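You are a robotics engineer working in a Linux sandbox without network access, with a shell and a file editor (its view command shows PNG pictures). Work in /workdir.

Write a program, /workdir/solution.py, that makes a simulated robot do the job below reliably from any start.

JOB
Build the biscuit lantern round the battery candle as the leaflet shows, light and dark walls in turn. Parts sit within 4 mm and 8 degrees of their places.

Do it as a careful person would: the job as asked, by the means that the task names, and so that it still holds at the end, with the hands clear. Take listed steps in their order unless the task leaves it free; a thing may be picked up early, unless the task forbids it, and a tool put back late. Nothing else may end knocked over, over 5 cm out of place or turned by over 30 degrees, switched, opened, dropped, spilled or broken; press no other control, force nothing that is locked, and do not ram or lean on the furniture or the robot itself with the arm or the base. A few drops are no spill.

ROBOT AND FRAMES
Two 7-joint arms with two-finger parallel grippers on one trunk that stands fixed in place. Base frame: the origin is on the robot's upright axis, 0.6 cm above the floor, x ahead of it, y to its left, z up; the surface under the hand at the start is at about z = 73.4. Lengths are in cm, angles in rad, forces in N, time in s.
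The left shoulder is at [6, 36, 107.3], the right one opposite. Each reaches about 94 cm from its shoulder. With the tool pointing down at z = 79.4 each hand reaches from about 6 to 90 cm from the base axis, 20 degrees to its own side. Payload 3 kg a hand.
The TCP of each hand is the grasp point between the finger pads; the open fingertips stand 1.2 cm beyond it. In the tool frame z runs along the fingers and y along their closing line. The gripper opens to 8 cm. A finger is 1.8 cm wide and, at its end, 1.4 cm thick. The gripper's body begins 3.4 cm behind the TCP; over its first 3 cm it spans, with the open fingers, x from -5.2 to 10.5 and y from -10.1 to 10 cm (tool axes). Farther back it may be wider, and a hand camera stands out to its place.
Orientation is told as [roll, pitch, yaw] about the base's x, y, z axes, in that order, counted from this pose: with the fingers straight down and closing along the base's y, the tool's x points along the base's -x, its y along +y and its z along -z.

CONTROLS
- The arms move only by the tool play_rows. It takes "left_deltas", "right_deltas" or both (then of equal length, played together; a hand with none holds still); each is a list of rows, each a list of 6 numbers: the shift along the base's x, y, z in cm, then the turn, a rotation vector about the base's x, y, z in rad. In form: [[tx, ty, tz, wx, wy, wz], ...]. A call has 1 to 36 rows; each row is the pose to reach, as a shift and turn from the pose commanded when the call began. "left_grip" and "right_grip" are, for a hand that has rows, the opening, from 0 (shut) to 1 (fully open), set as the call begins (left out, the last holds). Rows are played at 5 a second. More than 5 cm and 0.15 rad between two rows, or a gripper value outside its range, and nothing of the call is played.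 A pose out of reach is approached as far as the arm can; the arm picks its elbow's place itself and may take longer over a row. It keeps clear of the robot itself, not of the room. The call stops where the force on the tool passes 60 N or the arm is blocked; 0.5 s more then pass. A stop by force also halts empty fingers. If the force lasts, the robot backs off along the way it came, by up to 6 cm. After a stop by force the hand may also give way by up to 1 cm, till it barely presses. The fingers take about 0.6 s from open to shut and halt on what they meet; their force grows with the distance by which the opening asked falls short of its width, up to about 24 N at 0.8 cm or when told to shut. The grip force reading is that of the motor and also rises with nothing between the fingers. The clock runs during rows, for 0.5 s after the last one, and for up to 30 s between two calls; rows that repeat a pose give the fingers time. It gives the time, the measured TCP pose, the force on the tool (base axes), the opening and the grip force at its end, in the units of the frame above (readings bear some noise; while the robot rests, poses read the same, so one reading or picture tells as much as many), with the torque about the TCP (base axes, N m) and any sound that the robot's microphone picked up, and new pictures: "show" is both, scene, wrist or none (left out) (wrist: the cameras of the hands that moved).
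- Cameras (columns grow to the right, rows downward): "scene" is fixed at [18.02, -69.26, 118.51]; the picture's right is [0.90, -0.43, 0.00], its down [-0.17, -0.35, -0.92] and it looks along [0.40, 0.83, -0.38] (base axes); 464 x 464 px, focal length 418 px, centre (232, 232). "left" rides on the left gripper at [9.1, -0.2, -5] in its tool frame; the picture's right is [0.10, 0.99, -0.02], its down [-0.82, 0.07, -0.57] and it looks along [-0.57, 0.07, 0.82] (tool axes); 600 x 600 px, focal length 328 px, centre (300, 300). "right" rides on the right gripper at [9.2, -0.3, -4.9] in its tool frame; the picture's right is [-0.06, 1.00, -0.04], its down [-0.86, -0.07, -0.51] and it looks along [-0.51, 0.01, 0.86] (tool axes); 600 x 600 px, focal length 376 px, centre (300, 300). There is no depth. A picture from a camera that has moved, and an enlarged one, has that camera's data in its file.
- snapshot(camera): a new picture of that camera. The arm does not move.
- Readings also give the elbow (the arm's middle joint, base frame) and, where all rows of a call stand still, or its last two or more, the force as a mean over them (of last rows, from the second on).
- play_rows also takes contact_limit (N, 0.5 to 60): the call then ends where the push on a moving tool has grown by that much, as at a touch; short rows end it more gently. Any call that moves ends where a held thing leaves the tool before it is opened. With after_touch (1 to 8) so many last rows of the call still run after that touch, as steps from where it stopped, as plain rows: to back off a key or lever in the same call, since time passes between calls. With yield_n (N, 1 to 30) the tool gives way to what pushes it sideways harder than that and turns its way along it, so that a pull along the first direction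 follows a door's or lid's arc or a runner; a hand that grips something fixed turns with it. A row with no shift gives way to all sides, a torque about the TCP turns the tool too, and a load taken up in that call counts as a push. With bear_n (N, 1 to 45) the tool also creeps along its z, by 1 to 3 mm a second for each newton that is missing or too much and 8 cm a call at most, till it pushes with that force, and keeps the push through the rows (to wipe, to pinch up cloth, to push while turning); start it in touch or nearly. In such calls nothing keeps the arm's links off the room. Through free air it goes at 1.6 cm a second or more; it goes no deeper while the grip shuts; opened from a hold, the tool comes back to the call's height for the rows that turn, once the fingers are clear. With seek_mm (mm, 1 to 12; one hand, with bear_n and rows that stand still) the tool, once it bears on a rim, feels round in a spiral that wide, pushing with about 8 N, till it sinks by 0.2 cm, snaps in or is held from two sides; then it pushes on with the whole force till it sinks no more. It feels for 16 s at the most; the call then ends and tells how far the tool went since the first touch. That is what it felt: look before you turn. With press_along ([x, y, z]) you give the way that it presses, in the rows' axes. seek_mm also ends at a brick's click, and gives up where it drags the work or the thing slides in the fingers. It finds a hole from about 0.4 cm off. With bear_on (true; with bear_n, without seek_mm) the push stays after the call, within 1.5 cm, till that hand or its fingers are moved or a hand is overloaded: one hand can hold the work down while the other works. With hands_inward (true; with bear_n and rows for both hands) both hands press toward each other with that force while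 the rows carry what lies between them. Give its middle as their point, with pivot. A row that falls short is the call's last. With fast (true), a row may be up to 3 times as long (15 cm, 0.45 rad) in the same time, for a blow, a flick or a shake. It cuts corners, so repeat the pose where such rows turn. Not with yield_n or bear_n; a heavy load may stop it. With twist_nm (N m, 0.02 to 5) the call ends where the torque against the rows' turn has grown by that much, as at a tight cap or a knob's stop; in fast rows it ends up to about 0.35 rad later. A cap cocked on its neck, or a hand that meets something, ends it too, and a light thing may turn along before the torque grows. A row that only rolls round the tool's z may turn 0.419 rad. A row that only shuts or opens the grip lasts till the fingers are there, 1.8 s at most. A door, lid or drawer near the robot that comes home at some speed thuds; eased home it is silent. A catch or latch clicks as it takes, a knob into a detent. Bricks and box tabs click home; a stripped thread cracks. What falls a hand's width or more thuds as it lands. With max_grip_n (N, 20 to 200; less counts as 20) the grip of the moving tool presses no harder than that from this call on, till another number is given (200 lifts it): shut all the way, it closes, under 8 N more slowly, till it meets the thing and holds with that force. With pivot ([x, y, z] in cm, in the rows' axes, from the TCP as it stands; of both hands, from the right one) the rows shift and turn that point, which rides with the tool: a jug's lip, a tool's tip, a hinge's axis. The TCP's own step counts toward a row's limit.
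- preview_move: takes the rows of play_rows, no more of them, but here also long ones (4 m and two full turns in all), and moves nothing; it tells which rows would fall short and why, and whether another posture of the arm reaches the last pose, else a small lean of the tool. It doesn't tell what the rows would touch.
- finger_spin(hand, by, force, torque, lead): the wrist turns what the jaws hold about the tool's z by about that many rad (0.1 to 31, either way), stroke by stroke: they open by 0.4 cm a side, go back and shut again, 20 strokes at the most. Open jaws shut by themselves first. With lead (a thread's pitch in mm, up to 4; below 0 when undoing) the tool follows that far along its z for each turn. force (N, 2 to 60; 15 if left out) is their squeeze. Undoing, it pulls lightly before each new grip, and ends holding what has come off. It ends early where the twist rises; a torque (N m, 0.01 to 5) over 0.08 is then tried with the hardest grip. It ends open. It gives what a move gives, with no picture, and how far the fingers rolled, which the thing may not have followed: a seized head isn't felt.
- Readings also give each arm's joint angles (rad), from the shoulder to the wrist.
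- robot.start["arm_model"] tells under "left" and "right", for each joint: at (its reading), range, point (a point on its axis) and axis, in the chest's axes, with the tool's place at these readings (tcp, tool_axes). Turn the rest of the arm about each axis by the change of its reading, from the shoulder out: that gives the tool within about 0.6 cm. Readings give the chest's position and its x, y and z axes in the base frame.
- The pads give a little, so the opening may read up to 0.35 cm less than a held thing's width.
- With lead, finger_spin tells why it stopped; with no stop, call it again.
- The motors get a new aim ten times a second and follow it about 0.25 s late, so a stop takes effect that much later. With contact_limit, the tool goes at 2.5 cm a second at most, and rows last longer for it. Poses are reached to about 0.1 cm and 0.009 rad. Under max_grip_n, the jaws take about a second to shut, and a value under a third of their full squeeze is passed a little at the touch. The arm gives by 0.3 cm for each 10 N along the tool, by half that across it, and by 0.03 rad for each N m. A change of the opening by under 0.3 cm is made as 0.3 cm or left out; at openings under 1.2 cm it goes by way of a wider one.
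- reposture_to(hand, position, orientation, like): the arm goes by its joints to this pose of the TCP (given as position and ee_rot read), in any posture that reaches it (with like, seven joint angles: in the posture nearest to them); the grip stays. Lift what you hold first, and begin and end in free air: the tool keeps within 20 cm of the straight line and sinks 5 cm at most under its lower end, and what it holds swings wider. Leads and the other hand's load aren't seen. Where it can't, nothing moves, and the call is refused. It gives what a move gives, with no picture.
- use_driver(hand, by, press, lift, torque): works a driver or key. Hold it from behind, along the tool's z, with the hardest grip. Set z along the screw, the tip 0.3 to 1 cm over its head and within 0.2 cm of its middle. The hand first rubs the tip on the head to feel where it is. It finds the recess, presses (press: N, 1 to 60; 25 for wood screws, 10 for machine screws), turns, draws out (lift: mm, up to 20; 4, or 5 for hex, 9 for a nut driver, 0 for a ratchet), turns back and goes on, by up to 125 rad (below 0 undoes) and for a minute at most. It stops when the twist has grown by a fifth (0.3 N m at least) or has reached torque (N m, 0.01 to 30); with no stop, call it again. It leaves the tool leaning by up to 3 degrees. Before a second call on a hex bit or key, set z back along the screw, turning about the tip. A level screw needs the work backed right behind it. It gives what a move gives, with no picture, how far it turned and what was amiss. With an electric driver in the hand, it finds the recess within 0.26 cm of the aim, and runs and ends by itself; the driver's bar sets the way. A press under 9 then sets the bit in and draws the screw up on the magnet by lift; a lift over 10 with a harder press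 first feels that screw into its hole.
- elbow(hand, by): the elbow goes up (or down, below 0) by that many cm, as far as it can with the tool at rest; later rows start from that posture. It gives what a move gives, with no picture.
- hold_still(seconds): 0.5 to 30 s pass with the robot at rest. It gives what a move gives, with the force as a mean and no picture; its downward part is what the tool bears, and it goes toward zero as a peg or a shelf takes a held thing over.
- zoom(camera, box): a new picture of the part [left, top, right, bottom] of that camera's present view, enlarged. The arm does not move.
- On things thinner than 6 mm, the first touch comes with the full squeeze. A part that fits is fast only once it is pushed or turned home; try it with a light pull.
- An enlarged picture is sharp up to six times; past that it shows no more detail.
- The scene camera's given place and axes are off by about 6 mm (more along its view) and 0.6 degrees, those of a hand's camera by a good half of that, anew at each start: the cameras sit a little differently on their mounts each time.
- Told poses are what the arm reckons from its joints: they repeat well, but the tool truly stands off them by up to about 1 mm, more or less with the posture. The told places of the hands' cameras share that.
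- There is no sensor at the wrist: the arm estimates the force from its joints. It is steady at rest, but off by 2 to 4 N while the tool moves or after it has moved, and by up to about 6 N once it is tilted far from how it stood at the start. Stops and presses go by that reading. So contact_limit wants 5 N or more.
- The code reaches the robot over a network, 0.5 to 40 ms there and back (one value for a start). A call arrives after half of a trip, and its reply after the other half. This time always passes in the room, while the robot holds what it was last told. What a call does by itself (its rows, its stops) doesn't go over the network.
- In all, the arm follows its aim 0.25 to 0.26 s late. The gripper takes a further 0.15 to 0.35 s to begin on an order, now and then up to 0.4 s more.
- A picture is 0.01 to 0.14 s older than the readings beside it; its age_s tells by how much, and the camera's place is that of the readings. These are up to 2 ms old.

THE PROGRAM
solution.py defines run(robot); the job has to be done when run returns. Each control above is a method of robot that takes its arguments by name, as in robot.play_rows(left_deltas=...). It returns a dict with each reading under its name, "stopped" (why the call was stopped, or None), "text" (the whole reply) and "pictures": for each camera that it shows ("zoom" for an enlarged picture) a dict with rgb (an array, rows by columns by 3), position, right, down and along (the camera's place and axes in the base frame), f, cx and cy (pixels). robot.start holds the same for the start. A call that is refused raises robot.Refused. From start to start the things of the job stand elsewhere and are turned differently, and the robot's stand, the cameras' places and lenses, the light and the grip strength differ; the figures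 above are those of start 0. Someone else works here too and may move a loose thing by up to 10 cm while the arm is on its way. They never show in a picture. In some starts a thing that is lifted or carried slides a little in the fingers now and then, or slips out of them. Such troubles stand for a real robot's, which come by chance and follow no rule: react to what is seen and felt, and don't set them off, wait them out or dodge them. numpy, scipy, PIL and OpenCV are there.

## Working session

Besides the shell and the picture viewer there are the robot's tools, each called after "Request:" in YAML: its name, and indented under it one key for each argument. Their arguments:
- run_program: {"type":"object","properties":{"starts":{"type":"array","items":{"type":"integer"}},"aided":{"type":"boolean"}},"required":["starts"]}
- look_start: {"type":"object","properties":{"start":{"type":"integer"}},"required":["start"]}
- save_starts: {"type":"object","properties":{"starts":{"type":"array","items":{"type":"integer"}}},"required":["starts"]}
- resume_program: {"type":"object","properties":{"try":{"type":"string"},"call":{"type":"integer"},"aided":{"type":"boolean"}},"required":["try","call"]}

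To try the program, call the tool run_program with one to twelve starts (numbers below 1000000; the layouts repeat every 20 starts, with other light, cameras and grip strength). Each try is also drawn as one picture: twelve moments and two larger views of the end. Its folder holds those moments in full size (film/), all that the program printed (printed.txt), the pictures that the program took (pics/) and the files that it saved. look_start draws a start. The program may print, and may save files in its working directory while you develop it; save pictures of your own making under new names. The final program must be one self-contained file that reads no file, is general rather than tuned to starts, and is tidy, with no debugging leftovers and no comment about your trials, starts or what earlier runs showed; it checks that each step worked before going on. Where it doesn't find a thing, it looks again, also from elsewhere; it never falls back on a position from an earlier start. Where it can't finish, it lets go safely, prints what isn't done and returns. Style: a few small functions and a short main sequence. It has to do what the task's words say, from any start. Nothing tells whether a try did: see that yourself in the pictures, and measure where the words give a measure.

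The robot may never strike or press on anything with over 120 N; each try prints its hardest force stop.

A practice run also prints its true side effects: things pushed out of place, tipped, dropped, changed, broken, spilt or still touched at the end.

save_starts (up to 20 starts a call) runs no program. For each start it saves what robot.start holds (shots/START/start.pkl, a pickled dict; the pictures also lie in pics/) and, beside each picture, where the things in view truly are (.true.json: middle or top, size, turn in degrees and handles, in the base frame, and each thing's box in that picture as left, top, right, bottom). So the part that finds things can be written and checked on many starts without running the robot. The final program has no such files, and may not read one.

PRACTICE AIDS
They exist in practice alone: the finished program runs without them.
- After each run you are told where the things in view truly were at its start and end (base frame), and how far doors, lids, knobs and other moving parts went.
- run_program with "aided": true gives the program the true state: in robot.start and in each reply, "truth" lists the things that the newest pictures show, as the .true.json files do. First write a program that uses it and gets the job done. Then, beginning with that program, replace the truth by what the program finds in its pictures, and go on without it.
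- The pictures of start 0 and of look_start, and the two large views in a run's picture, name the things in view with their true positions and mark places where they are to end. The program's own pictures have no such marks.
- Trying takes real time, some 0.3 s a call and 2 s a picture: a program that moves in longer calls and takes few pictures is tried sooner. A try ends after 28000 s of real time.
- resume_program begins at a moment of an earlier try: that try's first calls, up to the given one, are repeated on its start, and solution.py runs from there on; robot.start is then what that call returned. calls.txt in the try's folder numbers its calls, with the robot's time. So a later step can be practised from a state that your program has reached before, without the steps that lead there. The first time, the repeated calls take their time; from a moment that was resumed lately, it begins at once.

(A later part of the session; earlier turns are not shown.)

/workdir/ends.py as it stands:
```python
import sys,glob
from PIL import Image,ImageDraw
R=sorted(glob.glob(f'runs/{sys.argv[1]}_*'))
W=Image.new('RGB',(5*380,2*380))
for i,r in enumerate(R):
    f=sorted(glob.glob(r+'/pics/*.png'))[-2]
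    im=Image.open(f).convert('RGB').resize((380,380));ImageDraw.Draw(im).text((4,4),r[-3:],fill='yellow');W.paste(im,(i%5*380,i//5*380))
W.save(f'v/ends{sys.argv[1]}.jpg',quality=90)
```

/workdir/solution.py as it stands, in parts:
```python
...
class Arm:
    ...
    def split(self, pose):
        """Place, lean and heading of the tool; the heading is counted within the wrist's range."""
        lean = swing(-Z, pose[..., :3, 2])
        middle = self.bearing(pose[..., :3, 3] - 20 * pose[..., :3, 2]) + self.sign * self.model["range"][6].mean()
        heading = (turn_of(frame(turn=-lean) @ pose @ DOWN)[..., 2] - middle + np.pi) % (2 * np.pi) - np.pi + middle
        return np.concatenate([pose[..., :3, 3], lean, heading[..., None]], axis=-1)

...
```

View /workdir/v/ends036.jpg

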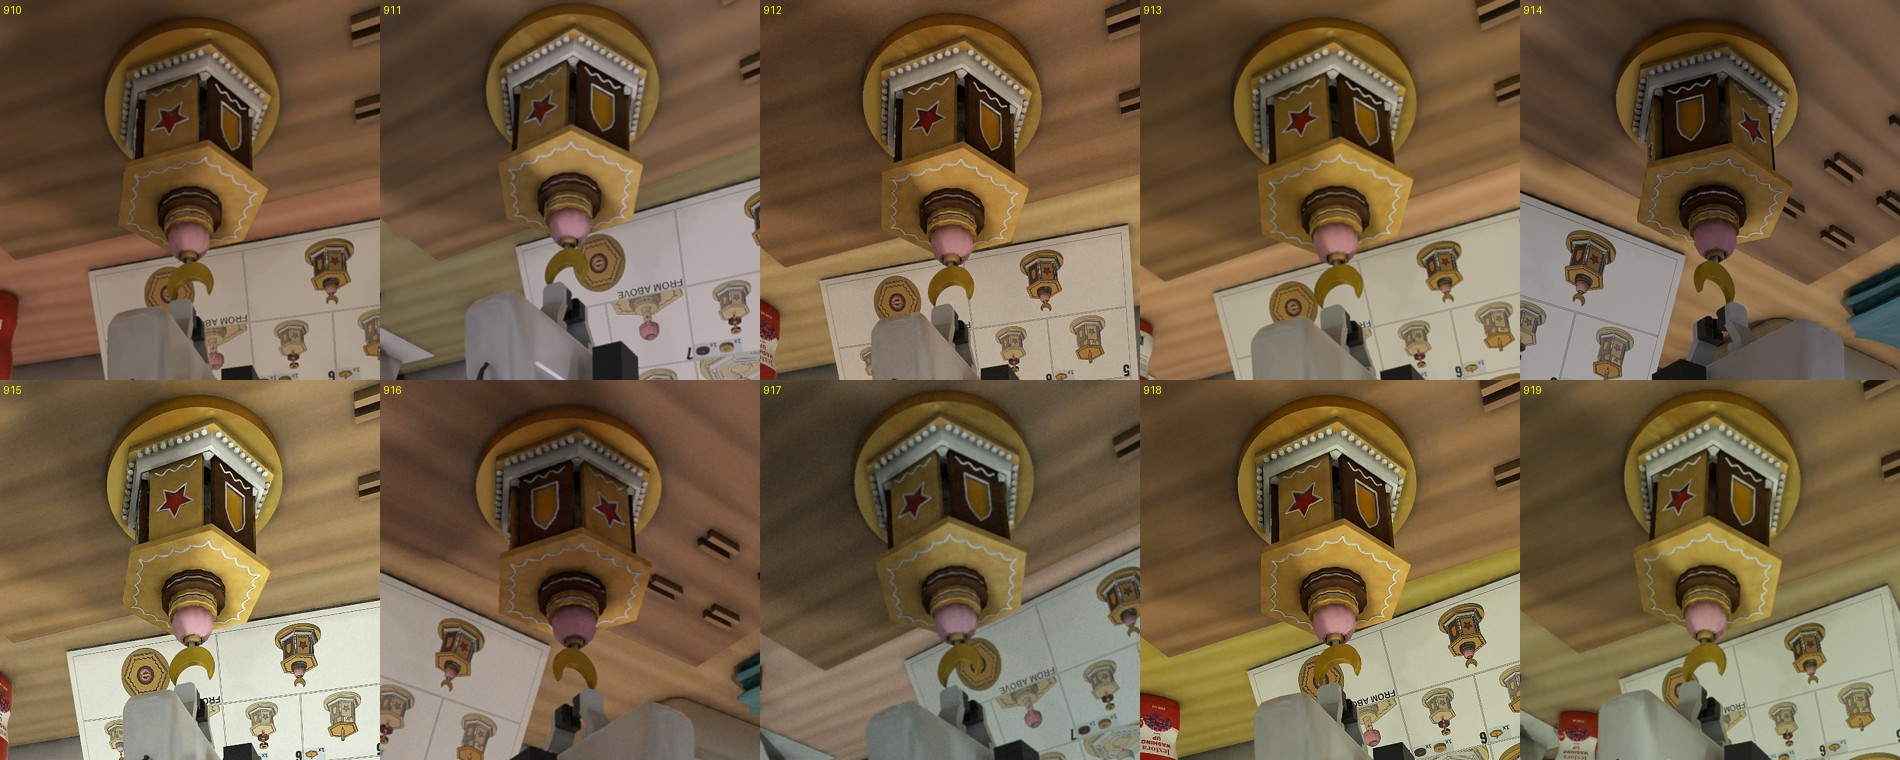

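View /workdir/runs/036_start915/film.png

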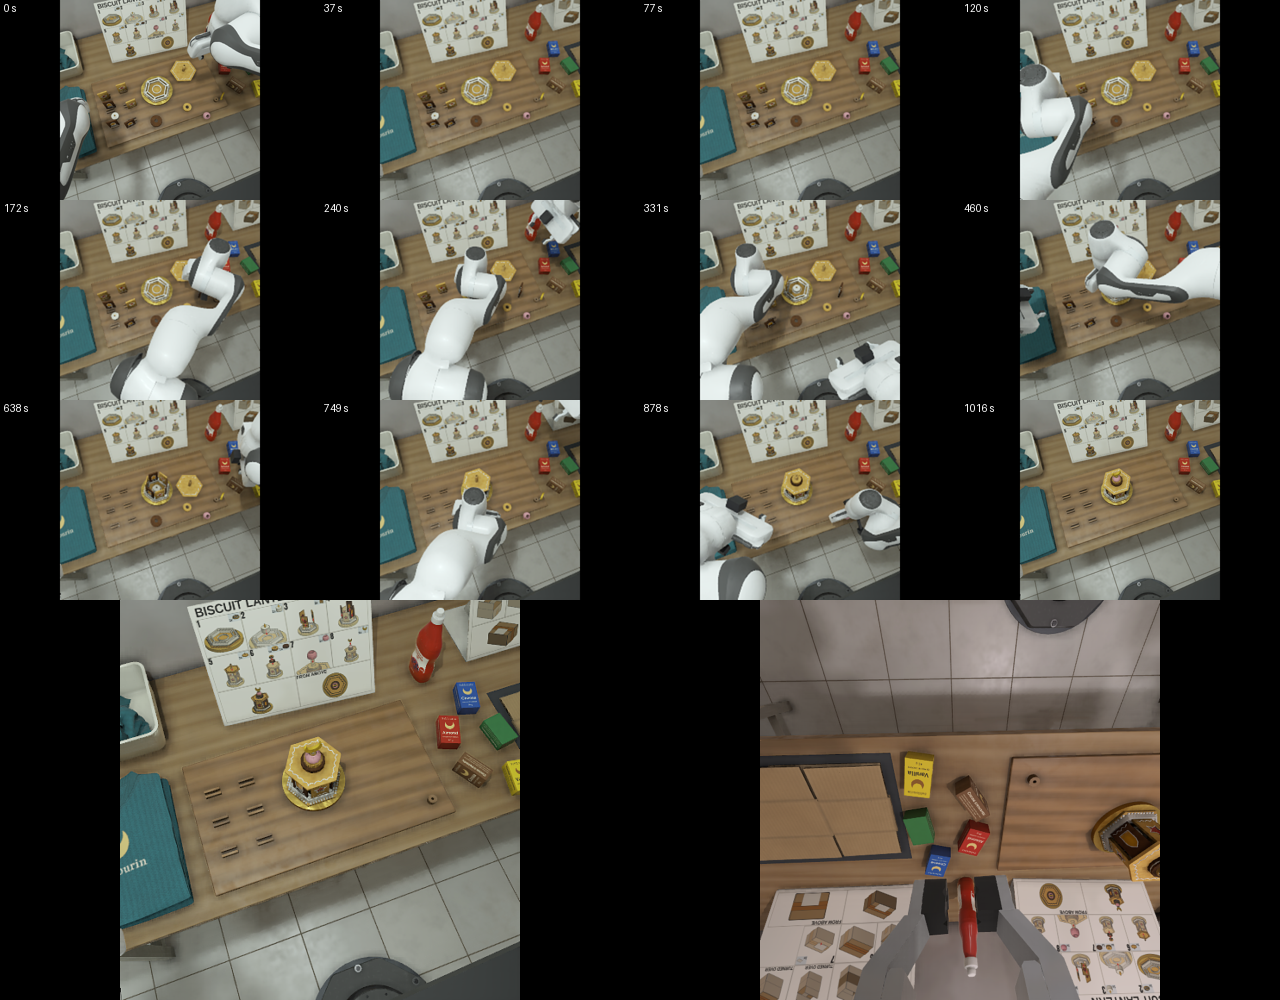

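Request:
run_program:
  starts: [900,901,902,903,904,905,906,907,908,909]

```text
start 900: the program ran to its end; ended at 1079 s after 729 calls; force stops 0; side effects: none; picture: runs/037_start900/film.png
truly, at the start (base frame, cm): battery candle middle [51.1, -8.3, 76.4], turned 148.0 degrees; star wall middle [61.9, 33.8, 79.0], turned -96.0 degrees; arch wall middle [55.2, 32.8, 79.0], turned -93.0 degrees; star wall middle [70.6, 23.1, 79.0], turned -93.0 degrees; arch wall middle [52.6, 22.8, 79.0], turned 103.0 degrees; star wall middle [69.7, 34.0, 79.0], turned 82.0 degrees; arch wall middle [60.7, 21.3, 79.0], turned -75.0 degrees; lantern roof middle [69.7, -15.9, 77.9], turned -80.0 degrees; large ring biscuit middle [47.8, 8.9, 75.3], turned 8.0 degrees; small ring biscuit middle [42.5, -19.7, 74.9], turned -103.0 degrees; meringue dome middle [77.4, 0.8, 75.7], turned 79.0 degrees; crescent topper middle [46.1, -17.2, 77.7], turned 38.0 degrees; cookie pack middle [68.5, -31.1, 75.2], turned -93.0 degrees; folded teal t-shirt middle [66.4, 56.3, 76.4], turned -92.0 degrees; cookie pack middle [52.2, -31.3, 75.2], turned -82.0 degrees; folded teal t-shirt middle [67.0, 55.5, 74.4], turned -94.0 degrees
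truly, at the end (base frame, cm): star wall middle [66.5, 3.0, 80.9], turned -153.0 degrees; arch wall middle [61.7, 3.3, 80.9], turned -34.0 degrees; star wall middle [59.5, 7.5, 80.9], turned -93.0 degrees; arch wall middle [62.1, 11.5, 80.9], turned -153.0 degrees; star wall middle [66.9, 11.3, 80.9], turned -33.0 degrees; arch wall middle [69.1, 7.1, 80.9], turned -93.0 degrees; lantern roof middle [64.3, 7.3, 87.9], turned -33.0 degrees; large ring biscuit middle [64.3, 7.3, 86.7], turned 6.0 degrees; small ring biscuit middle [64.2, 7.3, 88.0], turned -76.0 degrees; meringue dome middle [64.2, 7.3, 89.7], turned 32.0 degrees; crescent topper middle [64.3, 7.4, 91.9], turned 87.0 degrees; cookie pack middle [45.9, -40.9, 75.2], turned -89.0 degrees; brown carton left bottom flap middle [43.7, -56.2, 74.5], turned to 0.0 degrees (shut 90.0, open 0.0); cookie pack middle [57.6, -41.8, 75.2], turned -87.0 degrees; cookie pack middle [52.2, -31.3, 75.2], turned -82.0 degrees; brown carton front bottom flap middle [42.2, -59.4, 73.8], turned to 0.0 degrees (shut 90.0, open 0.0)
truly, parts that move: brown carton left wall turns from 90 (shut) to 0 (open) degrees: 2 at the start, 2 to 2 on the way, 2 at the end; brown carton left bottom flap turns from 90 (shut) to 0 (open) degrees: 0 at the start, 0 to 0 on the way, 0 at the end; brown carton front bottom flap turns from 90 (shut) to 0 (open) degrees: 0 at the start, 0 to 0 on the way, 0 at the end
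Trouble: the left arm stopped: it fell short
The lantern is built.

start 901: the program ran to its end; ended at 1014 s after 713 calls; force stops 0; side effects: none; picture: runs/037_start901/film.png
truly, at the start (base frame, cm): battery candle middle [79.8, 9.3, 77.7], turned -36.0 degrees; star wall middle [59.9, 33.1, 80.3], turned 85.0 degrees; arch wall middle [66.7, 43.7, 80.3], turned 85.0 degrees; star wall middle [63.7, 37.2, 80.3], turned 80.0 degrees; arch wall middle [55.3, 41.1, 80.3], turned 107.0 degrees; star wall middle [70.2, 44.2, 80.3], turned 81.0 degrees; arch wall middle [73.5, 35.8, 80.3], turned 94.0 degrees; lantern roof middle [79.9, -3.2, 79.2], turned -10.0 degrees; large ring biscuit middle [64.8, 1.9, 76.6], turned 51.0 degrees; small ring biscuit middle [52.5, 9.4, 76.6], turned 43.0 degrees; meringue dome middle [51.4, 15.8, 77.1], turned -40.0 degrees; crescent topper middle [54.9, -9.5, 79.0], turned -3.0 degrees; cookie pack middle [62.3, -18.0, 76.7], turned -96.0 degrees; lantern base middle [69.0, 19.4, 77.4], turned -86.0 degrees; wooden parts board middle [67.0, 19.3, 76.1], turned -86.0 degrees; folded teal t-shirt middle [65.5, 68.3, 77.7], turned -85.0 degrees
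truly, at the end (base frame, cm): battery candle middle [69.1, 19.4, 79.6], turned -82.0 degrees; star wall middle [71.6, 15.4, 82.2], turned 33.0 degrees; arch wall middle [66.8, 15.1, 82.2], turned -26.0 degrees; star wall middle [71.1, 23.6, 82.2], turned -27.0 degrees; arch wall middle [66.5, 23.4, 82.2], turned -146.0 degrees; star wall middle [64.3, 19.1, 82.2], turned 94.0 degrees; arch wall middle [73.8, 19.7, 82.2], turned 94.0 degrees; lantern roof middle [69.0, 19.4, 89.2], turned 34.0 degrees; large ring biscuit middle [69.1, 19.4, 87.9], turned 93.0 degrees; small ring biscuit middle [69.0, 19.4, 89.2], turned 74.0 degrees; meringue dome middle [69.0, 19.4, 90.9], turned -9.0 degrees; crescent topper middle [69.1, 19.3, 93.1], turned -86.0 degrees; brown carton back bottom flap middle [51.2, -56.8, 76.1], turned to 0.0 degrees (shut 90.0, open 0.0); brown carton front bottom flap middle [57.6, -43.3, 75.2], turned to 0.0 degrees (shut 90.0, open 0.0); cookie pack middle [55.3, -28.8, 77.3], turned -8.0 degrees; brown carton left bottom flap middle [59.4, -40.3, 75.8], turned to 0.0 degrees (shut 90.0, open 0.0)
truly, parts that move: brown carton front bottom flap turns from 90 (shut) to 0 (open) degrees: 0 at the start, 0 to 0 on the way, 0 at the end; brown carton left bottom flap turns from 90 (shut) to 0 (open) degrees: 0 at the start, 0 to 0 on the way, 0 at the end; brown carton back wall turns from 90 (shut) to 0 (open) degrees: 178 at the start, 178 to 178 on the way, 178 at the end; brown carton left wall turns from 90 (shut) to 0 (open) degrees: 2 at the start, 2 to 2 on the way, 2 at the end; brown carton back bottom flap turns from 90 (shut) to 0 (open) degrees: 0 at the start, 0 to 0 on the way, 0 at the end
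The lantern is built.

start 902: the program ran to its end; ended at 984 s after 662 calls; force stops 0; side effects: none; picture: runs/037_start902/film.png
truly, at the start (base frame, cm): battery candle middle [50.8, -0.6, 76.8], turned -138.0 degrees; star wall middle [67.8, 16.3, 79.5], turned -98.0 degrees; arch wall middle [62.4, 23.8, 79.5], turned 86.0 degrees; star wall middle [61.7, 15.1, 79.5], turned 86.0 degrees; arch wall middle [54.4, 24.4, 79.5], turned -94.0 degrees; star wall middle [52.1, 14.9, 79.5], turned 91.0 degrees; arch wall middle [68.4, 24.8, 79.5], turned 85.0 degrees; lantern roof middle [67.4, -24.7, 78.4], turned 53.0 degrees; large ring biscuit middle [50.8, -19.3, 75.7], turned 56.0 degrees; small ring biscuit middle [44.5, -11.4, 75.7], turned -120.0 degrees; meringue dome middle [45.8, 18.6, 76.2], turned 38.0 degrees; crescent topper middle [46.7, -28.3, 78.1], turned -103.0 degrees; lantern base middle [63.1, -1.2, 76.6], turned -94.0 degrees; wooden parts board middle [61.1, -1.1, 75.2], turned -94.0 degrees; folded teal t-shirt middle [66.1, 47.8, 76.8], turned -93.0 degrees; folded teal t-shirt middle [66.7, 47.0, 74.8], turned -96.0 degrees
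truly, at the end (base frame, cm): battery candle middle [63.1, -1.2, 78.7], turned -151.0 degrees; star wall middle [58.3, -0.9, 81.4], turned -94.0 degrees; arch wall middle [67.8, -1.6, 81.4], turned 87.0 degrees; star wall middle [65.1, -5.6, 81.4], turned -154.0 degrees; arch wall middle [60.4, -5.3, 81.4], turned -34.0 degrees; star wall middle [65.8, 2.7, 81.4], turned 146.0 degrees; arch wall middle [61.0, 3.1, 81.4], turned -153.0 degrees; lantern roof middle [63.1, -1.2, 88.3], turned 87.0 degrees; large ring biscuit middle [63.1, -1.2, 87.1], turned 53.0 degrees; small ring biscuit middle [63.1, -1.2, 88.4], turned -120.0 degrees; meringue dome middle [63.1, -1.2, 90.1], turned 39.0 degrees; crescent topper middle [63.0, -1.2, 92.3], turned -95.0 degrees; cookie pack middle [42.7, -50.1, 76.4], turned 67.0 degrees; cookie pack middle [45.6, -39.1, 75.5], turned -69.0 degrees; cookie pack middle [60.7, -49.7, 75.5], turned -106.0 degrees; brown carton left bottom flap middle [44.0, -63.5, 74.9], turned to 0.0 degrees (shut 90.0, open 0.0)
truly, parts that move: brown carton left bottom flap turns from 90 (shut) to 0 (open) degrees: 0 at the start, 0 to 0 on the way, 0 at the end
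Trouble: the candle has moved
The lantern is built.

start 903: the program ran to its end; ended at 1106 s after 740 calls; force stops 0; side effects: none; picture: runs/037_start903/film.png
truly, at the start (base frame, cm): battery candle middle [38.3, 35.5, 77.3], turned -114.0 degrees; star wall middle [43.0, 40.4, 79.9], turned 101.0 degrees; arch wall middle [44.3, 33.2, 79.9], turned -96.0 degrees; star wall middle [53.2, 40.7, 79.9], turned 96.0 degrees; arch wall middle [51.6, 31.4, 79.9], turned -100.0 degrees; star wall middle [63.0, 41.1, 79.9], turned 102.0 degrees; arch wall middle [59.2, 33.3, 79.9], turned 95.0 degrees; lantern roof middle [70.0, -7.4, 78.9], turned 63.0 degrees; large ring biscuit middle [71.5, 17.9, 76.2], turned 153.0 degrees; small ring biscuit middle [40.6, 2.4, 76.2], turned 42.0 degrees; meringue dome middle [45.2, 2.9, 76.7], turned 99.0 degrees; crescent topper middle [47.3, -8.9, 78.6], turned -103.0 degrees; lantern base middle [58.4, 16.2, 77.1], turned -84.0 degrees; wooden parts board middle [56.4, 16.0, 75.7], turned -84.0 degrees; folded teal t-shirt middle [52.5, 65.0, 77.3], turned -82.0 degrees; folded teal t-shirt middle [53.2, 64.3, 75.3], turned -85.0 degrees
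truly, at the end (base frame, cm): battery candle middle [58.4, 16.2, 79.2], turned 7.0 degrees; star wall middle [61.3, 12.4, 81.8], turned -143.0 degrees; arch wall middle [55.6, 20.0, 81.8], turned -143.0 degrees; star wall middle [53.7, 15.6, 81.8], turned 97.0 degrees; arch wall middle [63.2, 16.7, 81.8], turned 98.0 degrees; star wall middle [60.2, 20.6, 81.8], turned 157.0 degrees; arch wall middle [56.5, 11.8, 81.8], turned 157.0 degrees; lantern roof middle [58.4, 16.3, 88.8], turned 157.0 degrees; large ring biscuit middle [58.4, 16.3, 87.5], turned -28.0 degrees; small ring biscuit middle [58.4, 16.3, 88.8], turned 28.0 degrees; meringue dome middle [58.4, 16.3, 90.6], turned 145.0 degrees; crescent topper middle [58.5, 16.3, 92.7], turned -84.0 degrees; cookie pack middle [49.3, -35.2, 76.3], turned -88.0 degrees; brown carton left bottom flap middle [50.9, -48.5, 75.4], turned to 0.0 degrees (shut 90.0, open 0.0); brown carton front bottom flap middle [50.9, -52.0, 74.8], turned to 0.0 degrees (shut 90.0, open 0.0); brown carton left wall middle [59.4, -47.5, 75.4], turned to 2.0 degrees (shut 90.0, open 0.0)
truly, parts that move: brown carton left wall turns from 90 (shut) to 0 (open) degrees: 2 at the start, 2 to 2 on the way, 2 at the end; brown carton left bottom flap turns from 90 (shut) to 0 (open) degrees: 0 at the start, 0 to 0 on the way, 0 at the end; brown carton front bottom flap turns from 90 (shut) to 0 (open) degrees: 0 at the start, 0 to 0 on the way, 0 at the end
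The lantern is built.

start 904: the program ran to its end; ended at 1135 s after 781 calls; force stops 0; side effects: none; picture: runs/037_start904/film.png
truly, at the start (base frame, cm): battery candle middle [59.8, 13.4, 76.2], turned -151.0 degrees; star wall middle [54.8, 15.5, 78.6], turned -109.0 degrees; arch wall middle [64.2, 15.4, 78.6], turned -95.0 degrees; star wall middle [62.4, 22.9, 78.6], turned -110.0 degrees; arch wall middle [55.6, 25.5, 78.6], turned -92.0 degrees; star wall middle [72.3, 22.9, 78.6], turned 85.0 degrees; arch wall middle [69.1, 14.7, 78.6], turned 79.0 degrees; lantern roof middle [71.9, -20.4, 77.6], turned 151.0 degrees; large ring biscuit middle [49.9, -30.2, 74.1], turned -81.0 degrees; small ring biscuit middle [46.9, -16.9, 75.2], turned -74.0 degrees; meringue dome middle [50.3, 11.9, 75.6], turned -101.0 degrees; crescent topper middle [50.6, -20.3, 77.4], turned -174.0 degrees; cookie pack middle [68.9, -37.0, 75.4], turned -104.0 degrees; cookie pack middle [53.6, -38.9, 75.4], turned -99.0 degrees; folded teal t-shirt middle [69.1, 49.2, 76.4], turned -94.0 degrees; lantern base middle [65.3, 0.3, 76.0], turned -95.0 degrees
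truly, at the end (base frame, cm): battery candle middle [65.3, 0.2, 77.9], turned -120.0 degrees; star wall middle [60.8, 0.7, 80.4], turned -95.0 degrees; arch wall middle [63.4, 4.3, 80.4], turned 25.0 degrees; star wall middle [67.8, 3.9, 80.4], turned 145.0 degrees; arch wall middle [62.7, -3.4, 80.4], turned -35.0 degrees; star wall middle [67.1, -3.8, 80.4], turned -155.0 degrees; arch wall middle [69.7, -0.1, 80.4], turned 85.0 degrees; lantern roof middle [65.3, 0.3, 86.9], turned 145.0 degrees; large ring biscuit middle [65.3, 0.4, 85.7], turned -113.0 degrees; small ring biscuit middle [65.3, 0.4, 86.9], turned -179.0 degrees; meringue dome middle [65.3, 0.3, 88.6], turned -71.0 degrees; crescent topper middle [65.3, 0.3, 90.5], turned -95.0 degrees; cookie pack middle [46.8, -47.4, 76.3], turned 87.0 degrees; cookie pack middle [53.6, -38.9, 75.4], turned -99.0 degrees; cookie pack middle [58.8, -48.4, 75.4], turned -97.0 degrees; brown carton left bottom flap middle [45.6, -61.8, 74.5], turned to 0.0 degrees (shut 90.0, open 0.0)
truly, parts that move: brown carton left bottom flap turns from 90 (shut) to 0 (open) degrees: 0 at the start, 0 to 0 on the way, 0 at the end
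The lantern is built.

start 905: the program ran to its end; ended at 1051 s after 722 calls; force stops 0; side effects: none; picture: runs/037_start905/film.png
truly, at the start (base frame, cm): battery candle middle [46.3, -0.3, 75.6], turned -88.0 degrees; star wall middle [55.4, 23.2, 78.7], turned 104.0 degrees; arch wall middle [63.2, 24.6, 78.7], turned 100.0 degrees; star wall middle [72.5, 15.4, 78.7], turned -93.0 degrees; arch wall middle [63.2, 14.6, 78.7], turned 103.0 degrees; star wall middle [74.3, 23.4, 78.7], turned 89.0 degrees; arch wall middle [57.2, 16.3, 78.7], turned -93.0 degrees; lantern roof middle [71.3, -18.3, 77.7], turned -86.0 degrees; large ring biscuit middle [55.6, -29.3, 75.0], turned 58.0 degrees; small ring biscuit middle [47.2, -11.6, 75.1], turned 99.0 degrees; meringue dome middle [50.8, 26.3, 75.6], turned -88.0 degrees; crescent topper middle [49.3, -25.9, 77.4], turned 60.0 degrees; folded teal t-shirt middle [68.7, 49.3, 76.3], turned -92.0 degrees; folded teal t-shirt middle [69.3, 48.5, 74.3], turned -95.0 degrees; cookie pack middle [55.7, -37.5, 78.0], turned -99.0 degrees; lantern base middle [66.4, 0.3, 75.9], turned -93.0 degrees
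truly, at the end (base frame, cm): star wall middle [68.9, 4.1, 80.5], turned 147.0 degrees; arch wall middle [63.9, -3.5, 80.5], turned 147.0 degrees; star wall middle [61.8, 0.6, 80.5], turned -94.0 degrees; arch wall middle [64.3, 4.5, 80.5], turned -153.0 degrees; star wall middle [68.5, -3.8, 80.5], turned -154.0 degrees; arch wall middle [71.0, 0.1, 80.5], turned -94.0 degrees; lantern roof middle [66.4, 0.3, 87.2], turned -93.0 degrees; large ring biscuit middle [66.3, 0.3, 86.0], turned -56.0 degrees; small ring biscuit middle [66.3, 0.3, 87.3], turned 97.0 degrees; meringue dome middle [66.3, 0.3, 88.9], turned -165.0 degrees; crescent topper middle [66.4, 0.3, 91.0], turned -94.0 degrees; cookie pack middle [55.7, -37.5, 78.0], turned -99.0 degrees; cookie pack middle [48.0, -48.9, 75.1], turned -86.0 degrees; cookie pack middle [61.1, -48.5, 75.1], turned -95.0 degrees; brown carton left bottom flap middle [48.3, -62.3, 74.4], turned to 0.0 degrees (shut 90.0, open 0.0); brown carton front bottom flap middle [47.7, -65.8, 73.7], turned to 0.0 degrees (shut 90.0, open 0.0)
truly, parts that move: brown carton left bottom flap turns from 90 (shut) to 0 (open) degrees: 0 at the start, 0 to 0 on the way, 0 at the end; brown carton front bottom flap turns from 90 (shut) to 0 (open) degrees: 0 at the start, 0 to 0 on the way, 0 at the end
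The lantern is built.

start 906: the program ran to its end; ended at 1100 s after 747 calls; force stops 0; side effects: none; picture: runs/037_start906/film.png
truly, at the start (base frame, cm): battery candle middle [82.7, -4.1, 77.6], turned 45.0 degrees; star wall middle [65.1, 9.9, 80.1], turned 93.0 degrees; arch wall middle [57.1, 20.0, 80.1], turned 85.0 degrees; star wall middle [74.3, 12.7, 80.1], turned -89.0 degrees; arch wall middle [57.1, 12.3, 80.1], turned 96.0 degrees; star wall middle [71.8, 20.5, 80.1], turned 92.0 degrees; arch wall middle [66.5, 20.8, 80.1], turned -89.0 degrees; lantern roof middle [77.5, -29.3, 79.0], turned 10.0 degrees; large ring biscuit middle [84.4, -14.7, 76.5], turned -75.0 degrees; small ring biscuit middle [50.8, -25.0, 76.2], turned 101.0 degrees; meringue dome middle [72.5, -17.4, 77.0], turned -114.0 degrees; crescent topper middle [54.3, -29.2, 78.8], turned 87.0 degrees; lantern base middle [69.5, -2.8, 77.3], turned -89.0 degrees; wooden parts board middle [67.6, -2.9, 76.0], turned -89.0 degrees; folded teal t-shirt middle [67.8, 46.2, 77.7], turned -87.0 degrees; cookie pack middle [61.6, -41.5, 76.5], turned -101.0 degrees
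truly, at the end (base frame, cm): battery candle middle [69.5, -2.9, 79.4], turned 60.0 degrees; star wall middle [71.9, -6.7, 81.9], turned -149.0 degrees; arch wall middle [74.1, -2.7, 81.9], turned 90.0 degrees; star wall middle [64.9, -2.9, 81.9], turned -89.0 degrees; arch wall middle [67.2, 1.1, 81.9], turned -149.0 degrees; star wall middle [71.7, 1.1, 81.9], turned 151.0 degrees; arch wall middle [67.3, -6.9, 81.9], turned -29.0 degrees; lantern roof middle [69.4, -2.8, 88.5], turned 89.0 degrees; large ring biscuit middle [69.4, -2.8, 87.3], turned -48.0 degrees; small ring biscuit middle [69.4, -2.9, 88.6], turned 104.0 degrees; meringue dome middle [69.4, -2.9, 90.2], turned -174.0 degrees; crescent topper middle [69.4, -2.7, 92.3], turned 92.0 degrees; cookie pack middle [55.0, -53.3, 76.5], turned -85.0 degrees; cookie pack middle [61.6, -41.5, 76.5], turned -101.0 degrees; folded teal t-shirt middle [67.8, 46.2, 77.7], turned -87.0 degrees; cookie pack middle [67.3, -52.1, 77.6], turned 123.0 degrees
truly, parts that move: brown carton left bottom flap turns from 90 (shut) to 0 (open) degrees: 0 at the start, 0 to 0 on the way, 0 at the end
Trouble: the star wall does not sit right
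Trouble: the grip on the crescent failed
The lantern is built.

start 907: the program ran to its end; ended at 1037 s after 679 calls; force stops 0; side effects: none; picture: runs/037_start907/film.png
truly, at the start (base frame, cm): battery candle middle [55.1, -11.1, 76.0], turned -64.0 degrees; star wall middle [56.0, 36.5, 78.5], turned 98.0 degrees; arch wall middle [45.4, 29.6, 78.5], turned -81.0 degrees; star wall middle [59.7, 28.8, 78.5], turned -96.0 degrees; arch wall middle [46.8, 36.6, 78.5], turned -84.0 degrees; star wall middle [59.4, 36.8, 78.5], turned 93.0 degrees; arch wall middle [54.8, 30.9, 78.5], turned -82.0 degrees; lantern roof middle [69.3, -10.5, 77.4], turned 49.0 degrees; large ring biscuit middle [41.2, -0.2, 74.7], turned -79.0 degrees; small ring biscuit middle [71.9, 6.7, 75.0], turned -11.0 degrees; meringue dome middle [47.4, 22.3, 75.4], turned 103.0 degrees; crescent topper middle [45.1, -12.9, 77.2], turned -38.0 degrees; lantern base middle [58.8, 14.4, 75.8], turned -84.0 degrees; cookie pack middle [48.2, -25.9, 75.0], turned -91.0 degrees; wooden parts board middle [57.0, 14.2, 74.5], turned -84.0 degrees; cookie pack middle [68.1, -25.7, 75.0], turned -95.0 degrees
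truly, at the end (base frame, cm): star wall middle [61.4, 10.7, 80.2], turned -144.0 degrees; arch wall middle [63.3, 14.8, 80.2], turned -85.0 degrees; star wall middle [60.6, 18.4, 80.2], turned -24.0 degrees; arch wall middle [57.0, 10.3, 80.2], turned -24.0 degrees; star wall middle [54.3, 13.9, 80.2], turned 96.0 degrees; arch wall middle [56.2, 18.0, 80.2], turned 36.0 degrees; lantern roof middle [58.8, 14.4, 86.7], turned 156.0 degrees; large ring biscuit middle [58.8, 14.4, 85.6], turned -38.0 degrees; small ring biscuit middle [58.8, 14.4, 86.8], turned -71.0 degrees; meringue dome middle [58.7, 14.3, 88.4], turned 150.0 degrees; crescent topper middle [58.8, 14.3, 90.4], turned 95.0 degrees; cookie pack middle [50.5, -34.8, 76.0], turned 90.0 degrees; brown carton left bottom flap middle [54.2, -47.6, 74.3], turned to 0.0 degrees (shut 90.0, open 0.0); brown carton front bottom flap middle [53.7, -51.1, 73.6], turned to 0.0 degrees (shut 90.0, open 0.0); cookie pack middle [48.2, -25.9, 75.0], turned -91.0 degrees; folded teal t-shirt middle [53.5, 63.2, 76.2], turned -83.0 degrees
truly, parts that move: brown carton left bottom flap turns from 90 (shut) to 0 (open) degrees: 0 at the start, 0 to 0 on the way, 0 at the end; brown carton front bottom flap turns from 90 (shut) to 0 (open) degrees: 0 at the start, 0 to 0 on the way, 0 at the end
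Trouble: the small ring has moved
The lantern is built.

start 908: the program ran to its end; ended at 921 s after 610 calls; force stops 0; side effects: none; picture: runs/037_start908/film.png
truly, at the start (base frame, cm): battery candle middle [85.4, 26.0, 77.0], turned 62.0 degrees; star wall middle [61.4, 33.4, 79.6], turned -105.0 degrees; arch wall middle [69.9, 29.3, 79.6], turned -81.0 degrees; star wall middle [72.7, 40.2, 79.6], turned -84.0 degrees; arch wall middle [77.0, 33.0, 79.6], turned 81.0 degrees; star wall middle [79.0, 40.3, 79.6], turned 91.0 degrees; arch wall middle [65.2, 39.7, 79.6], turned -86.0 degrees; lantern roof middle [76.3, -3.1, 78.5], turned 146.0 degrees; large ring biscuit middle [55.8, 29.5, 76.0], turned -175.0 degrees; small ring biscuit middle [64.0, -9.5, 76.0], turned 118.0 degrees; meringue dome middle [59.3, 39.3, 76.4], turned 84.0 degrees; crescent topper middle [60.4, -7.4, 78.3], turned 90.0 degrees; cookie pack middle [65.0, -21.6, 76.0], turned -87.0 degrees; lantern base middle [74.2, 16.0, 76.8], turned -89.0 degrees; wooden parts board middle [72.2, 15.9, 75.4], turned -89.0 degrees; cookie pack middle [80.8, -21.8, 77.0], turned -149.0 degrees
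truly, at the end (base frame, cm): battery candle middle [74.2, 16.0, 78.9], turned 61.0 degrees; star wall middle [69.5, 15.9, 81.4], turned 91.0 degrees; arch wall middle [78.8, 16.0, 81.4], turned -88.0 degrees; star wall middle [76.6, 12.0, 81.4], turned 31.0 degrees; arch wall middle [71.8, 20.0, 81.4], turned 32.0 degrees; star wall middle [76.4, 20.1, 81.4], turned -28.0 degrees; arch wall middle [71.9, 11.9, 81.4], turned -29.0 degrees; lantern roof middle [74.1, 16.0, 88.2], turned 151.0 degrees; large ring biscuit middle [74.0, 16.0, 87.0], turned -178.0 degrees; small ring biscuit middle [74.0, 15.9, 88.2], turned 117.0 degrees; meringue dome middle [74.0, 16.0, 89.9], turned 102.0 degrees; crescent topper middle [74.1, 15.9, 92.0], turned 92.0 degrees; cookie pack middle [59.4, -34.6, 76.0], turned -90.0 degrees; brown carton left bottom flap middle [61.0, -47.8, 75.2], turned to 0.0 degrees (shut 90.0, open 0.0); brown carton front bottom flap middle [60.7, -51.3, 74.5], turned to 0.0 degrees (shut 90.0, open 0.0); brown carton left wall middle [69.5, -47.6, 75.2], turned to 2.0 degrees (shut 90.0, open 0.0)
truly, parts that move: brown carton left bottom flap turns from 90 (shut) to 0 (open) degrees: 0 at the start, 0 to 0 on the way, 0 at the end; brown carton front bottom flap turns from 90 (shut) to 0 (open) degrees: 0 at the start, 0 to 0 on the way, 0 at the end; brown carton left wall turns from 90 (shut) to 0 (open) degrees: 2 at the start, 2 to 2 on the way, 2 at the end
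The lantern is built.

start 909: the program ran to its end; ended at 1171 s after 788 calls; force stops 0; side effects: none; picture: runs/037_start909/film.png
truly, at the start (base frame, cm): battery candle middle [79.3, 9.7, 77.3], turned 106.0 degrees; star wall middle [64.1, 28.4, 79.8], turned 74.0 degrees; arch wall middle [55.9, 28.5, 79.8], turned 66.0 degrees; star wall middle [62.5, 18.6, 79.8], turned 95.0 degrees; arch wall middle [56.9, 18.6, 79.8], turned 84.0 degrees; star wall middle [70.4, 26.0, 79.8], turned 77.0 degrees; arch wall middle [70.0, 17.1, 79.8], turned 93.0 degrees; lantern roof middle [69.7, -20.5, 78.8], turned -104.0 degrees; large ring biscuit middle [49.7, 10.3, 76.3], turned 169.0 degrees; small ring biscuit middle [45.4, -9.7, 76.3], turned -138.0 degrees; meringue dome middle [80.5, 0.9, 76.3], turned 93.0 degrees; crescent topper middle [47.6, -22.3, 78.5], turned -102.0 degrees; lantern base middle [65.0, 2.4, 77.1], turned -96.0 degrees; wooden parts board middle [63.2, 2.6, 75.8], turned -96.0 degrees; folded teal t-shirt middle [69.9, 51.3, 77.5], turned -95.0 degrees; folded teal t-shirt middle [70.5, 50.5, 75.5], turned -98.0 degrees
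truly, at the end (base frame, cm): battery candle middle [65.0, 2.4, 79.1], turned 17.0 degrees; star wall middle [67.7, 6.1, 81.6], turned -36.0 degrees; arch wall middle [62.4, -1.2, 81.6], turned -36.0 degrees; star wall middle [60.6, 2.9, 81.6], turned 84.0 degrees; arch wall middle [63.3, 6.5, 81.6], turned -156.0 degrees; star wall middle [66.9, -1.8, 81.6], turned 24.0 degrees; arch wall middle [69.6, 1.9, 81.6], turned 84.0 degrees; lantern roof middle [65.1, 2.4, 88.2], turned -96.0 degrees; large ring biscuit middle [65.1, 2.4, 87.0], turned -164.0 degrees; small ring biscuit middle [65.1, 2.4, 88.2], turned -137.0 degrees; meringue dome middle [65.1, 2.4, 89.9], turned 112.0 degrees; crescent topper middle [65.1, 2.4, 91.9], turned -96.0 degrees; cookie pack middle [45.3, -43.2, 76.4], turned -104.0 degrees; cookie pack middle [46.2, -34.5, 76.4], turned -106.0 degrees; cookie pack middle [56.8, -47.7, 76.4], turned -93.0 degrees; brown carton left bottom flap middle [43.9, -59.1, 75.6], turned to 0.0 degrees (shut 90.0, open 0.0)
truly, parts that move: brown carton left bottom flap turns from 90 (shut) to 0 (open) degrees: 0 at the start, 0 to 0 on the way, 0 at the end
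Trouble: the large ring has moved
The lantern is built.
```

```bash
cd /workdir; python3 ends.py 037; python3 - <<'E'
import glob
from PIL import Image,ImageDraw
W=Image.new('RGB',(4*400,2*400))
for i,r in enumerate(['037_start900','037_start905','037_start907','036_start918']):
    F=sorted(glob.glob(f'runs/{r}/film/*.png'))
    for k,f in enumerate((F[7],F[-1])):
        im=Image.open(f).convert('RGB');w=im.width;im=im.crop((w*.15,w*.15,w*.85,w*.85)).resize((400,400));ImageDraw.Draw(im).text((4,4),r[-3:]+' '+f.split('/')[-1],fill='yellow');W.paste(im,(i*400,k*400))
W.save('v/candles.jpg',quality=92)
E
md5sum solution.py runs/036_start910/solution.py runs/037_start909/solution.py; cat runs/03[67]_*/printed.txt | grep Trouble | cut -c1-70 | sort | uniq -c; grep -l Trouble runs/03[67]_*/printed.txt | wc -l
```

```text
456fe02755c301e71b295e79606db32a  solution.py
456fe02755c301e71b295e79606db32a  runs/036_start910/solution.py
456fe02755c301e71b295e79606db32a  runs/037_start909/solution.py
      1 Trouble: the candle has moved
      1 Trouble: the grip on the crescent failed
      1 Trouble: the large ring has moved
      1 Trouble: the left arm stopped: it fell short
      1 Trouble: the right arm stopped: stopped in row 11 (right hand): the fo
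      1 Trouble: the roof has moved
      1 Trouble: the small ring has moved
      2 Trouble: the star wall does not sit right
8
```

View /workdir/v/ends037.jpg

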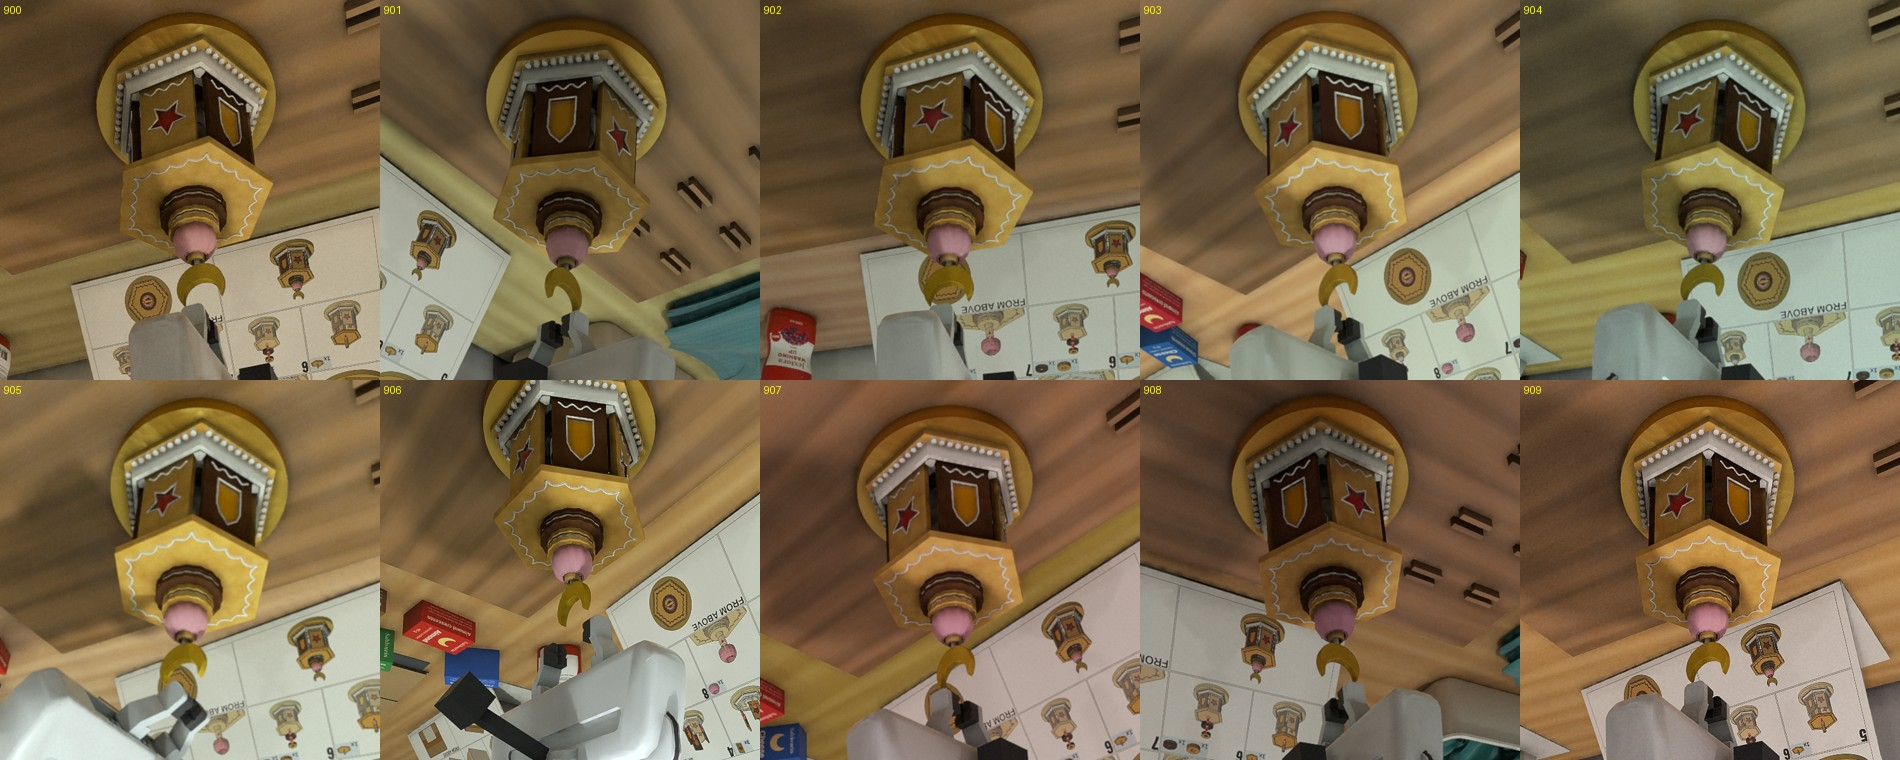

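View /workdir/v/candles.jpg

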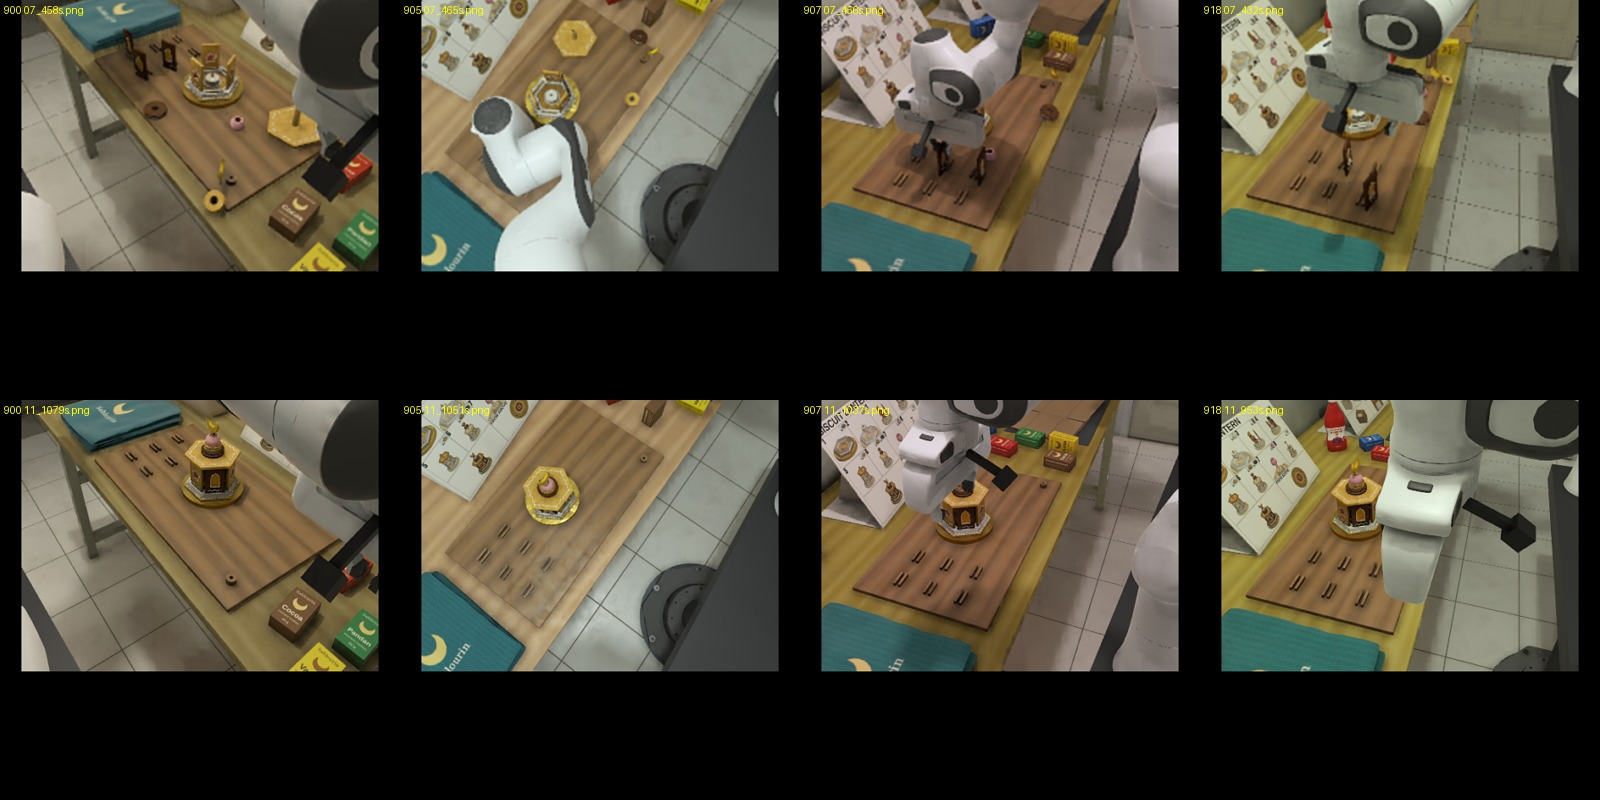

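```bash
cd /workdir && python3 - <<'E'
import glob
from PIL import Image,ImageDraw
S=300;W=Image.new('RGB',(6*S,4*S));T=[]
for r in '037_start907','036_start918':
    F=sorted(glob.glob(f'runs/{r}/pics/*.png'));n=int(len(F)*.55);T+=[(r,f) for f in F[n:n+9:3]]
F=sorted(glob.glob('runs/037_start906/pics/*.png'));T+=[('906',f) for f in F[-44:-8:2]]
for i,(r,f) in enumerate(T):
    im=Image.open(f).convert('RGB').resize((S,S));ImageDraw.Draw(im).text((4,4),r[-3:]+' '+f.split('/')[-1],fill='yellow');W.paste(im,(i%6*S,i//6*S))
W.save('v/more.jpg',quality=90)
E
```

```text
(no output)
```

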